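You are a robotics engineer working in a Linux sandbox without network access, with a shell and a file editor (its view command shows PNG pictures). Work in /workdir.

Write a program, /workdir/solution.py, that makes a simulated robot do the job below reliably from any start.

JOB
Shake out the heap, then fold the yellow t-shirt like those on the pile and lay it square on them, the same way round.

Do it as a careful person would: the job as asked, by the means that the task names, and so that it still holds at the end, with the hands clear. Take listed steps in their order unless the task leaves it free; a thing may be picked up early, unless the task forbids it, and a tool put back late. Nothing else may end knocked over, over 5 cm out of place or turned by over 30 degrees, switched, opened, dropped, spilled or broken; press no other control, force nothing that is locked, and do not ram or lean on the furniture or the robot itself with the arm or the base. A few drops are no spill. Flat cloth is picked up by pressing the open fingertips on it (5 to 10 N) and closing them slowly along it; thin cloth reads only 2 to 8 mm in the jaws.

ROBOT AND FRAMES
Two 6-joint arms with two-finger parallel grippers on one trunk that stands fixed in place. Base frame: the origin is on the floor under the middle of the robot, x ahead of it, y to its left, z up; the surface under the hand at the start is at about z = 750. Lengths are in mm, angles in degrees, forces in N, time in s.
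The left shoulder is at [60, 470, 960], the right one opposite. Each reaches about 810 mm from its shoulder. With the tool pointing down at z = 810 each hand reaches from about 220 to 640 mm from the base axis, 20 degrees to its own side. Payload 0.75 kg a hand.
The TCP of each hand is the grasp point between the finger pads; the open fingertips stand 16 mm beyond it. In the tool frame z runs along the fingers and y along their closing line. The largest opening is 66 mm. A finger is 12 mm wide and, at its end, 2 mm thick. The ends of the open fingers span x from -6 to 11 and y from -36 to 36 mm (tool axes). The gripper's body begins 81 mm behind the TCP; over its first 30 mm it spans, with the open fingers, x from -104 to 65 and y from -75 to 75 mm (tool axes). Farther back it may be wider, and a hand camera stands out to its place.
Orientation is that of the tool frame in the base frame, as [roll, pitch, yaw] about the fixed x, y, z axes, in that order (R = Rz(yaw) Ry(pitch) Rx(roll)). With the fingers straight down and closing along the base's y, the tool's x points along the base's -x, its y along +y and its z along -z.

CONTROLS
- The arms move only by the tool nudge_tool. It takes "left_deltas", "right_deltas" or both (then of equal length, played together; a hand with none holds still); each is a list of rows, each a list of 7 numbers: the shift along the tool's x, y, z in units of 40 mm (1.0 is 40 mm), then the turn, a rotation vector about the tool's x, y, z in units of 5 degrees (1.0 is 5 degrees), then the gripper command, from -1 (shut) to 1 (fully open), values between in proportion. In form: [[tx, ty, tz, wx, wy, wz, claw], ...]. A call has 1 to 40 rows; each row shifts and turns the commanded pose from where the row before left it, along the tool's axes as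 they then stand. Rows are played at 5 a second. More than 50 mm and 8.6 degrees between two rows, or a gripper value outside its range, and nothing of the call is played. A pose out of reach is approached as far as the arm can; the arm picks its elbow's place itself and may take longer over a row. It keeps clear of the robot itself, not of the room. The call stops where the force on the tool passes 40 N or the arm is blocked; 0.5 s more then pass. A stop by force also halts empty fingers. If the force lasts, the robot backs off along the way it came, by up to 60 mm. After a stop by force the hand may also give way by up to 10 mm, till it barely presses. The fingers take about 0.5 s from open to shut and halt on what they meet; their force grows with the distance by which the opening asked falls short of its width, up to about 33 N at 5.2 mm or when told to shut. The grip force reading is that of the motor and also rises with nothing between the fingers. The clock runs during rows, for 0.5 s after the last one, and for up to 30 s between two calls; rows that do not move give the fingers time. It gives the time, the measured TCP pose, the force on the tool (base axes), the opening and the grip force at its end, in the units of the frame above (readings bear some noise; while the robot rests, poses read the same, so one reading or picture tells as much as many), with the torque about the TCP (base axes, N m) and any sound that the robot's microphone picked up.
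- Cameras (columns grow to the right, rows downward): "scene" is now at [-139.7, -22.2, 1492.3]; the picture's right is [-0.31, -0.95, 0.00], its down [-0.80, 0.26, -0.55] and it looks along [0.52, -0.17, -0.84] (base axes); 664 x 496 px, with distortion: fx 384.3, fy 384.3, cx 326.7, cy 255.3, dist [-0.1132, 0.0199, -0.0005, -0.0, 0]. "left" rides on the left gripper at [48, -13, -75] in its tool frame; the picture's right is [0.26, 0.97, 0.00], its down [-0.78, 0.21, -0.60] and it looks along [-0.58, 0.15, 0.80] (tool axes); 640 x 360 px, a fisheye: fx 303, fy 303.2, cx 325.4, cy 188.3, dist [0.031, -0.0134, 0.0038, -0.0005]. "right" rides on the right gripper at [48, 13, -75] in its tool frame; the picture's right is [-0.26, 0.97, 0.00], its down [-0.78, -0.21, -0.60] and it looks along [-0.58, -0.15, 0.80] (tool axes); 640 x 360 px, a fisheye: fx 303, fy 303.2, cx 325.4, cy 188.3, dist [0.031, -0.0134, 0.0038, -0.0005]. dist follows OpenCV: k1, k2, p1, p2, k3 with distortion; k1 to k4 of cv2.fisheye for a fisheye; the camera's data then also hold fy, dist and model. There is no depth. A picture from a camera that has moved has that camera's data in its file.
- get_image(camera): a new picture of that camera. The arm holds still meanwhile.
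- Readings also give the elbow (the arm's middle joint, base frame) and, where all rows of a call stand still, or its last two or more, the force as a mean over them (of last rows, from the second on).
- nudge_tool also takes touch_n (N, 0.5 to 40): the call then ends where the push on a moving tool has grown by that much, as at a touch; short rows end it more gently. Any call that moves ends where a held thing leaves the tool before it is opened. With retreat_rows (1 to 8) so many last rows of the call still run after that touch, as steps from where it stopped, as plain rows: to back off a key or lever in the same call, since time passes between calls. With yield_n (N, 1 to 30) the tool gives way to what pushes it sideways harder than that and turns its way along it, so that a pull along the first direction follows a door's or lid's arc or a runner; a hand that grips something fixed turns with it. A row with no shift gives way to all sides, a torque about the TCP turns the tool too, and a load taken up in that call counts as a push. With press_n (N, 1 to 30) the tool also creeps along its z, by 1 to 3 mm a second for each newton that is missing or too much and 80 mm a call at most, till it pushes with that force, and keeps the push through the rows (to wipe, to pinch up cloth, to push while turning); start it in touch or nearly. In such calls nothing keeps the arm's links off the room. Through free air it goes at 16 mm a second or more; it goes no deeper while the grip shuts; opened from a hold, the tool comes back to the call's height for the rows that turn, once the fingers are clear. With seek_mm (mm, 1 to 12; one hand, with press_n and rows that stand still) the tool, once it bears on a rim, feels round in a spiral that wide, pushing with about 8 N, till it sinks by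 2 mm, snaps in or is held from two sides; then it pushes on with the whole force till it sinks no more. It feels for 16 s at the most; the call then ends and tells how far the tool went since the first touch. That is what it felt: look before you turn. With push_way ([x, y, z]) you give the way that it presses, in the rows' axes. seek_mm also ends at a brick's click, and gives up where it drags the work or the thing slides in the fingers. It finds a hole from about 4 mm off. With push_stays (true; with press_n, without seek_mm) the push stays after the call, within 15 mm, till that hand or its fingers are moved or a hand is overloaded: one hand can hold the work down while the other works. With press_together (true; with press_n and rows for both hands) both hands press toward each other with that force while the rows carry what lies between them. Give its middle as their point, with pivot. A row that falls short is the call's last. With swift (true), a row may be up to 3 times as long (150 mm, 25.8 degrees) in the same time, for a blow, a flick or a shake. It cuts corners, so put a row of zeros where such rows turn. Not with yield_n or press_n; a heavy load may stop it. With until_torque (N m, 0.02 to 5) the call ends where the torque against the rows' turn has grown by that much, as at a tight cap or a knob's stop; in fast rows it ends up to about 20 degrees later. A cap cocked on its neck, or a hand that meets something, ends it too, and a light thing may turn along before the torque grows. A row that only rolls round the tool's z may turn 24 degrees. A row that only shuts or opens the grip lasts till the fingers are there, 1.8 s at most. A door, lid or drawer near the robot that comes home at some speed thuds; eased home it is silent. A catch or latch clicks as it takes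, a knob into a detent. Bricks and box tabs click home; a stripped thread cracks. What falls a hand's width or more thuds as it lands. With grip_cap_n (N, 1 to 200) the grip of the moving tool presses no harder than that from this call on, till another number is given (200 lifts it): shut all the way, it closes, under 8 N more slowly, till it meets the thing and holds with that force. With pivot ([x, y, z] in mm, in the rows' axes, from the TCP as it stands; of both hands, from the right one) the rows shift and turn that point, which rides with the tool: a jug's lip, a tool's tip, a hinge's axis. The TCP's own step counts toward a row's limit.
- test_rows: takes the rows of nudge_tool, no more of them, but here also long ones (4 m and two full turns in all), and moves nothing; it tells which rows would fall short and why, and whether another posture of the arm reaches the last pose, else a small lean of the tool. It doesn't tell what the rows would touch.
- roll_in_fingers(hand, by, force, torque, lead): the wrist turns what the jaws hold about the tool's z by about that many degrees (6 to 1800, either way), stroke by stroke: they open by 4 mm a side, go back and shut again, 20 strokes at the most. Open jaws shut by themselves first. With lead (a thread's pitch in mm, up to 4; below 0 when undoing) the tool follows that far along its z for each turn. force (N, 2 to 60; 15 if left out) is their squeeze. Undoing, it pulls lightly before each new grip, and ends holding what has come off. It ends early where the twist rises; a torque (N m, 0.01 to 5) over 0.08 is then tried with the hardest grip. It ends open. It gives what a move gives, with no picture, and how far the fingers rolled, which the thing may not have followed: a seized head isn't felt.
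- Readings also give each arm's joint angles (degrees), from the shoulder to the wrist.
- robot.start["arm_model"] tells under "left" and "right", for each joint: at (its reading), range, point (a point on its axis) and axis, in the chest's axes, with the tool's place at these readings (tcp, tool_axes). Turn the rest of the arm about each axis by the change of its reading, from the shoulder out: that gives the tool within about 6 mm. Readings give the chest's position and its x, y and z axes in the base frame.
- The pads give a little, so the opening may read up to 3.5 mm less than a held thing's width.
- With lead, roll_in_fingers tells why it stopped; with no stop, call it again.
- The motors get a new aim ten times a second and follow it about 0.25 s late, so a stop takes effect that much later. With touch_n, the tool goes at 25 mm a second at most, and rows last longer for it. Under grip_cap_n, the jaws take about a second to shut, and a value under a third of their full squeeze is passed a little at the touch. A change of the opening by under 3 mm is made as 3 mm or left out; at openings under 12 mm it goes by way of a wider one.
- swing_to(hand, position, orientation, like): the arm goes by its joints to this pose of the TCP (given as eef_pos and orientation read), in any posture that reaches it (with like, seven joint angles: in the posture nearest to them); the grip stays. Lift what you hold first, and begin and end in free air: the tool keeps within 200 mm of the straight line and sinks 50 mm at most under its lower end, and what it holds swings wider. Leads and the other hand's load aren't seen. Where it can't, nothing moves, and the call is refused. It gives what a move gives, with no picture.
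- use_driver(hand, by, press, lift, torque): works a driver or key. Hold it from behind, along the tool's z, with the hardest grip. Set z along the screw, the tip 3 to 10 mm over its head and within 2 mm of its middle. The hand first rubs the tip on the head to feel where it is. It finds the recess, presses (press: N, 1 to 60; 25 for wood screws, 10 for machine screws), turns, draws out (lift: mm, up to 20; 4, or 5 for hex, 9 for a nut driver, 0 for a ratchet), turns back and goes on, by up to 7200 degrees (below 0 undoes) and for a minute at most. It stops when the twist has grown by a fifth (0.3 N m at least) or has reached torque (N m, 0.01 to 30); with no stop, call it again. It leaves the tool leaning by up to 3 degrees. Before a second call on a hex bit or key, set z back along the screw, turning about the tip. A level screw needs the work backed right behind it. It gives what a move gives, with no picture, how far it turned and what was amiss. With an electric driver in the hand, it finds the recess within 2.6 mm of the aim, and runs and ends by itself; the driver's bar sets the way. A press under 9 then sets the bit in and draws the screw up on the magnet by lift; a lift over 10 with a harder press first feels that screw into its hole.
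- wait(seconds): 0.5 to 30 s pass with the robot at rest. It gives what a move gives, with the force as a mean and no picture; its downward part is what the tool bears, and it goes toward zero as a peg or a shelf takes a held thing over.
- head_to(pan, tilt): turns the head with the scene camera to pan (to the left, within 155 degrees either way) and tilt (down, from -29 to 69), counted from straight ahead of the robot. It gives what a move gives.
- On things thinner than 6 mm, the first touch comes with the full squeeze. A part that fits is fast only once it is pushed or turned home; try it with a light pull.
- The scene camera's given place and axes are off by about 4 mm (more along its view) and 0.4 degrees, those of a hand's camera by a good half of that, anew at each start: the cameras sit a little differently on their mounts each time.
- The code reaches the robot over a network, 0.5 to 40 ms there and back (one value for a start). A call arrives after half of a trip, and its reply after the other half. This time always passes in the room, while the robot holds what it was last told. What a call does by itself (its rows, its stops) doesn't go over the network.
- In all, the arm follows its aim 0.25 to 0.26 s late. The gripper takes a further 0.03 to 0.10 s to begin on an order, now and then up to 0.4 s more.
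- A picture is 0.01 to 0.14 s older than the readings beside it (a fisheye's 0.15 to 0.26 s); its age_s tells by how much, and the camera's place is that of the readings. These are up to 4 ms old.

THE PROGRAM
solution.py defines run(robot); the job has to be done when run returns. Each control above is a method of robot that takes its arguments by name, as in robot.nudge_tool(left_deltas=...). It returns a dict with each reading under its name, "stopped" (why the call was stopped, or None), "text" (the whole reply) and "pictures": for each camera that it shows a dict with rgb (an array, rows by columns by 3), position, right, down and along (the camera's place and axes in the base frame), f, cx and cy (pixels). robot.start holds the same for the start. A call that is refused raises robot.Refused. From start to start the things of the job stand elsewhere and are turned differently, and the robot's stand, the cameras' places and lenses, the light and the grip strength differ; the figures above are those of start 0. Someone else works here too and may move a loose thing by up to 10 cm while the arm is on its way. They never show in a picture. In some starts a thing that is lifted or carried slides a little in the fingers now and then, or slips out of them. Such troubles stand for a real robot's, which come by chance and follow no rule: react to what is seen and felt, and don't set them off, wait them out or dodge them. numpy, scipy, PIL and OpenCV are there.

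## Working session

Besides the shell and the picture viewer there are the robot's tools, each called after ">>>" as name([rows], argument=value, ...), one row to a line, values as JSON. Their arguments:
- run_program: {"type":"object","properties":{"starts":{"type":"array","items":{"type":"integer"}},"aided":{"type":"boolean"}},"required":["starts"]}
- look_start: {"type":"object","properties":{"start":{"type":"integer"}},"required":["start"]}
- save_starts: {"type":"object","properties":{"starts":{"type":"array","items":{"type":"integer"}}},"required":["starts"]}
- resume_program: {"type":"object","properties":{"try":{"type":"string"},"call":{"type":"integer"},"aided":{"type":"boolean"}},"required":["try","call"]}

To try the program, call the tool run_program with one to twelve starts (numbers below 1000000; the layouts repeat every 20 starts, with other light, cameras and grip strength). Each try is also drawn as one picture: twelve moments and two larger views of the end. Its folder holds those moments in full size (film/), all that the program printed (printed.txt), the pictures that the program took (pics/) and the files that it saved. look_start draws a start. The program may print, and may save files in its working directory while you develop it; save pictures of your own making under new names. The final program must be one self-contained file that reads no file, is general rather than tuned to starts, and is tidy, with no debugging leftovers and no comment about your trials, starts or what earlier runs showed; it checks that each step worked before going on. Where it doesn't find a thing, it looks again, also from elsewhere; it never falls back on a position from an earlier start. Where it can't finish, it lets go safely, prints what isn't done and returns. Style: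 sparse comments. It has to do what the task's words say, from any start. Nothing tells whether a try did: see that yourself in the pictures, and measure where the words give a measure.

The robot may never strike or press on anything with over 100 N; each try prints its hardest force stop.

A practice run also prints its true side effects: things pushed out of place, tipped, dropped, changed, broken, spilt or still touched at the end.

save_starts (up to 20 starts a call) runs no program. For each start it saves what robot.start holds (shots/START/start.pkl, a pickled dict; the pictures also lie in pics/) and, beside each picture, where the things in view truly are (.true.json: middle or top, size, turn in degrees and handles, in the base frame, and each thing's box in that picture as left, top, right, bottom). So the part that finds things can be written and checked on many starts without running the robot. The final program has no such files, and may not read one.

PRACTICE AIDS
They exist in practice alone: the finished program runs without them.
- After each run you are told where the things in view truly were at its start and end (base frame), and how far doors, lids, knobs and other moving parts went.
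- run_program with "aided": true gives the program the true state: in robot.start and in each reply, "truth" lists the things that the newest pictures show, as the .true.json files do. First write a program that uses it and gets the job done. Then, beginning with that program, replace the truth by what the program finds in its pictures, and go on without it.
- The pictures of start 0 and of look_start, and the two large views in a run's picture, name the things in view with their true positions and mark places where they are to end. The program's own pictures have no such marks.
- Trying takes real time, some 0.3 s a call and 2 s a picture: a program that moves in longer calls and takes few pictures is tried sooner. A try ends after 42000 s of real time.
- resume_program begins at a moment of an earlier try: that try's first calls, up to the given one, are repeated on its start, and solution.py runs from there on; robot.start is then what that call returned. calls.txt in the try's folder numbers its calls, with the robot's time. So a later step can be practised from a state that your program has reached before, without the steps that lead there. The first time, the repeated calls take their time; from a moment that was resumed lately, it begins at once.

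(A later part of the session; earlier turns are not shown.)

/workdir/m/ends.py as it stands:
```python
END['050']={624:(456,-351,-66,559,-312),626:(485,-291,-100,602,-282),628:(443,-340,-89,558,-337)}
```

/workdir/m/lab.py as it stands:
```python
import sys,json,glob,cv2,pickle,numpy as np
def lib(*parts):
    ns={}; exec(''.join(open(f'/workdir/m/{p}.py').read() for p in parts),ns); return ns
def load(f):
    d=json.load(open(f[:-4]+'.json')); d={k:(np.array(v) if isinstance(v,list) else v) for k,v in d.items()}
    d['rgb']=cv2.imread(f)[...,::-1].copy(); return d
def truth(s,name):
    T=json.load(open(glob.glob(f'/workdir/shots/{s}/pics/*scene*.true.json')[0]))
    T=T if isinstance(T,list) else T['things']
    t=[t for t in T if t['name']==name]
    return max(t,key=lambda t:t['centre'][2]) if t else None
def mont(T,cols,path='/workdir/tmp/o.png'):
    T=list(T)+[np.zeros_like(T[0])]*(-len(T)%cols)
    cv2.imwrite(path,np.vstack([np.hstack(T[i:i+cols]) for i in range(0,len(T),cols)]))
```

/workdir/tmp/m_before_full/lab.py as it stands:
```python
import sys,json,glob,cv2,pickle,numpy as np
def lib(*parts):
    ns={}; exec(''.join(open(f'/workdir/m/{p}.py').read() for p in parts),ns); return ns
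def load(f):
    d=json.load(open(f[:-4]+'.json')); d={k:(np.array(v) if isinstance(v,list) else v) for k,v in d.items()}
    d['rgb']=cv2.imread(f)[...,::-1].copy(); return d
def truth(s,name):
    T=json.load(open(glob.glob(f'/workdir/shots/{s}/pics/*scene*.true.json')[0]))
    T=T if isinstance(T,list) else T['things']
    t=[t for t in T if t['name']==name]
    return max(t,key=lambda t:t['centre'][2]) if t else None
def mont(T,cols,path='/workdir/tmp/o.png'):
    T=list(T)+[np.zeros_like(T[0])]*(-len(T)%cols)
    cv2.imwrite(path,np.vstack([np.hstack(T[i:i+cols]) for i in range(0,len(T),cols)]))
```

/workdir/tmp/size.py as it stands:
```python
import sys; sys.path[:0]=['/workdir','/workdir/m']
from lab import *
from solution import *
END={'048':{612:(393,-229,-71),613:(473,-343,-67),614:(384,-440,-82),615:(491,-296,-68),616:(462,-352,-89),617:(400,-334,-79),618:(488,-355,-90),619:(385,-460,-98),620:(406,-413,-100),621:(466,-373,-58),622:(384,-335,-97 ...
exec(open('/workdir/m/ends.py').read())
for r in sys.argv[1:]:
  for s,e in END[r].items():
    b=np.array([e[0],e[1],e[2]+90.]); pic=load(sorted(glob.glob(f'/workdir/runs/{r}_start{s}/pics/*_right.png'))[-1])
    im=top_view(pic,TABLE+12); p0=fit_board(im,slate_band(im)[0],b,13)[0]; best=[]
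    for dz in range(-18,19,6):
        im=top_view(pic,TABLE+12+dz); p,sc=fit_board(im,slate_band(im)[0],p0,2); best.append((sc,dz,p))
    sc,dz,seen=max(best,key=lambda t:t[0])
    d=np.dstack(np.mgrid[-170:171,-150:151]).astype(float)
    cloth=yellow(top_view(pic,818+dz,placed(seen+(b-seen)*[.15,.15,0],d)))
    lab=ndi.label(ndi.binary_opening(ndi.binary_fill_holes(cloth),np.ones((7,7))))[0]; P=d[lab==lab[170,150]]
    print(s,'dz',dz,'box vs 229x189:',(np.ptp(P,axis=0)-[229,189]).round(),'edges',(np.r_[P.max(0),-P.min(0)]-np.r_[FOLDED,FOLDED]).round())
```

```bash
cd /workdir; cmp solution.py runs/051_start623/solution.py && echo "final file is the one that ran"; cat >> m/ends.py <<'E'
END['051']={623:(419,-450,-65,522,-400),625:(431,-330,-79,539,-296)}
E
python3 m/judge.py 051; python3 tmp/size.py 051; grep -cE "#D|DEBUG|traceback|Spy|open\(|truth" solution.py
```

```text
final file is the one that ran
623 [  4 -10  -6   2] [7 1 2 0] 8252 13 [65  0] [  2 -10   0] true neck [114.   2.] []
625 [ 6 -2  2  2] [7 2 6 2] 8263 0 [61  6] [-8 11  0] true neck [113.  13.] []
623 dz -12 box vs 229x189: [5. 6.] edges [12. -4. -8. 10.]
625 dz 0 box vs 229x189: [9. 8.] edges [8. 4. 2. 4.]
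0
```

View /workdir/tmp/o.png

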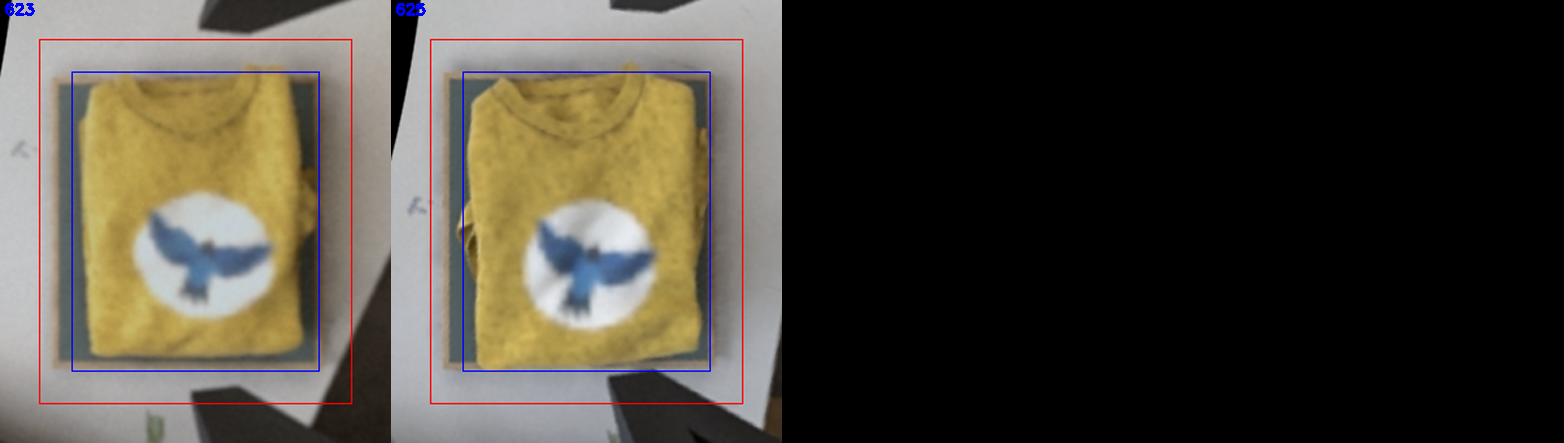

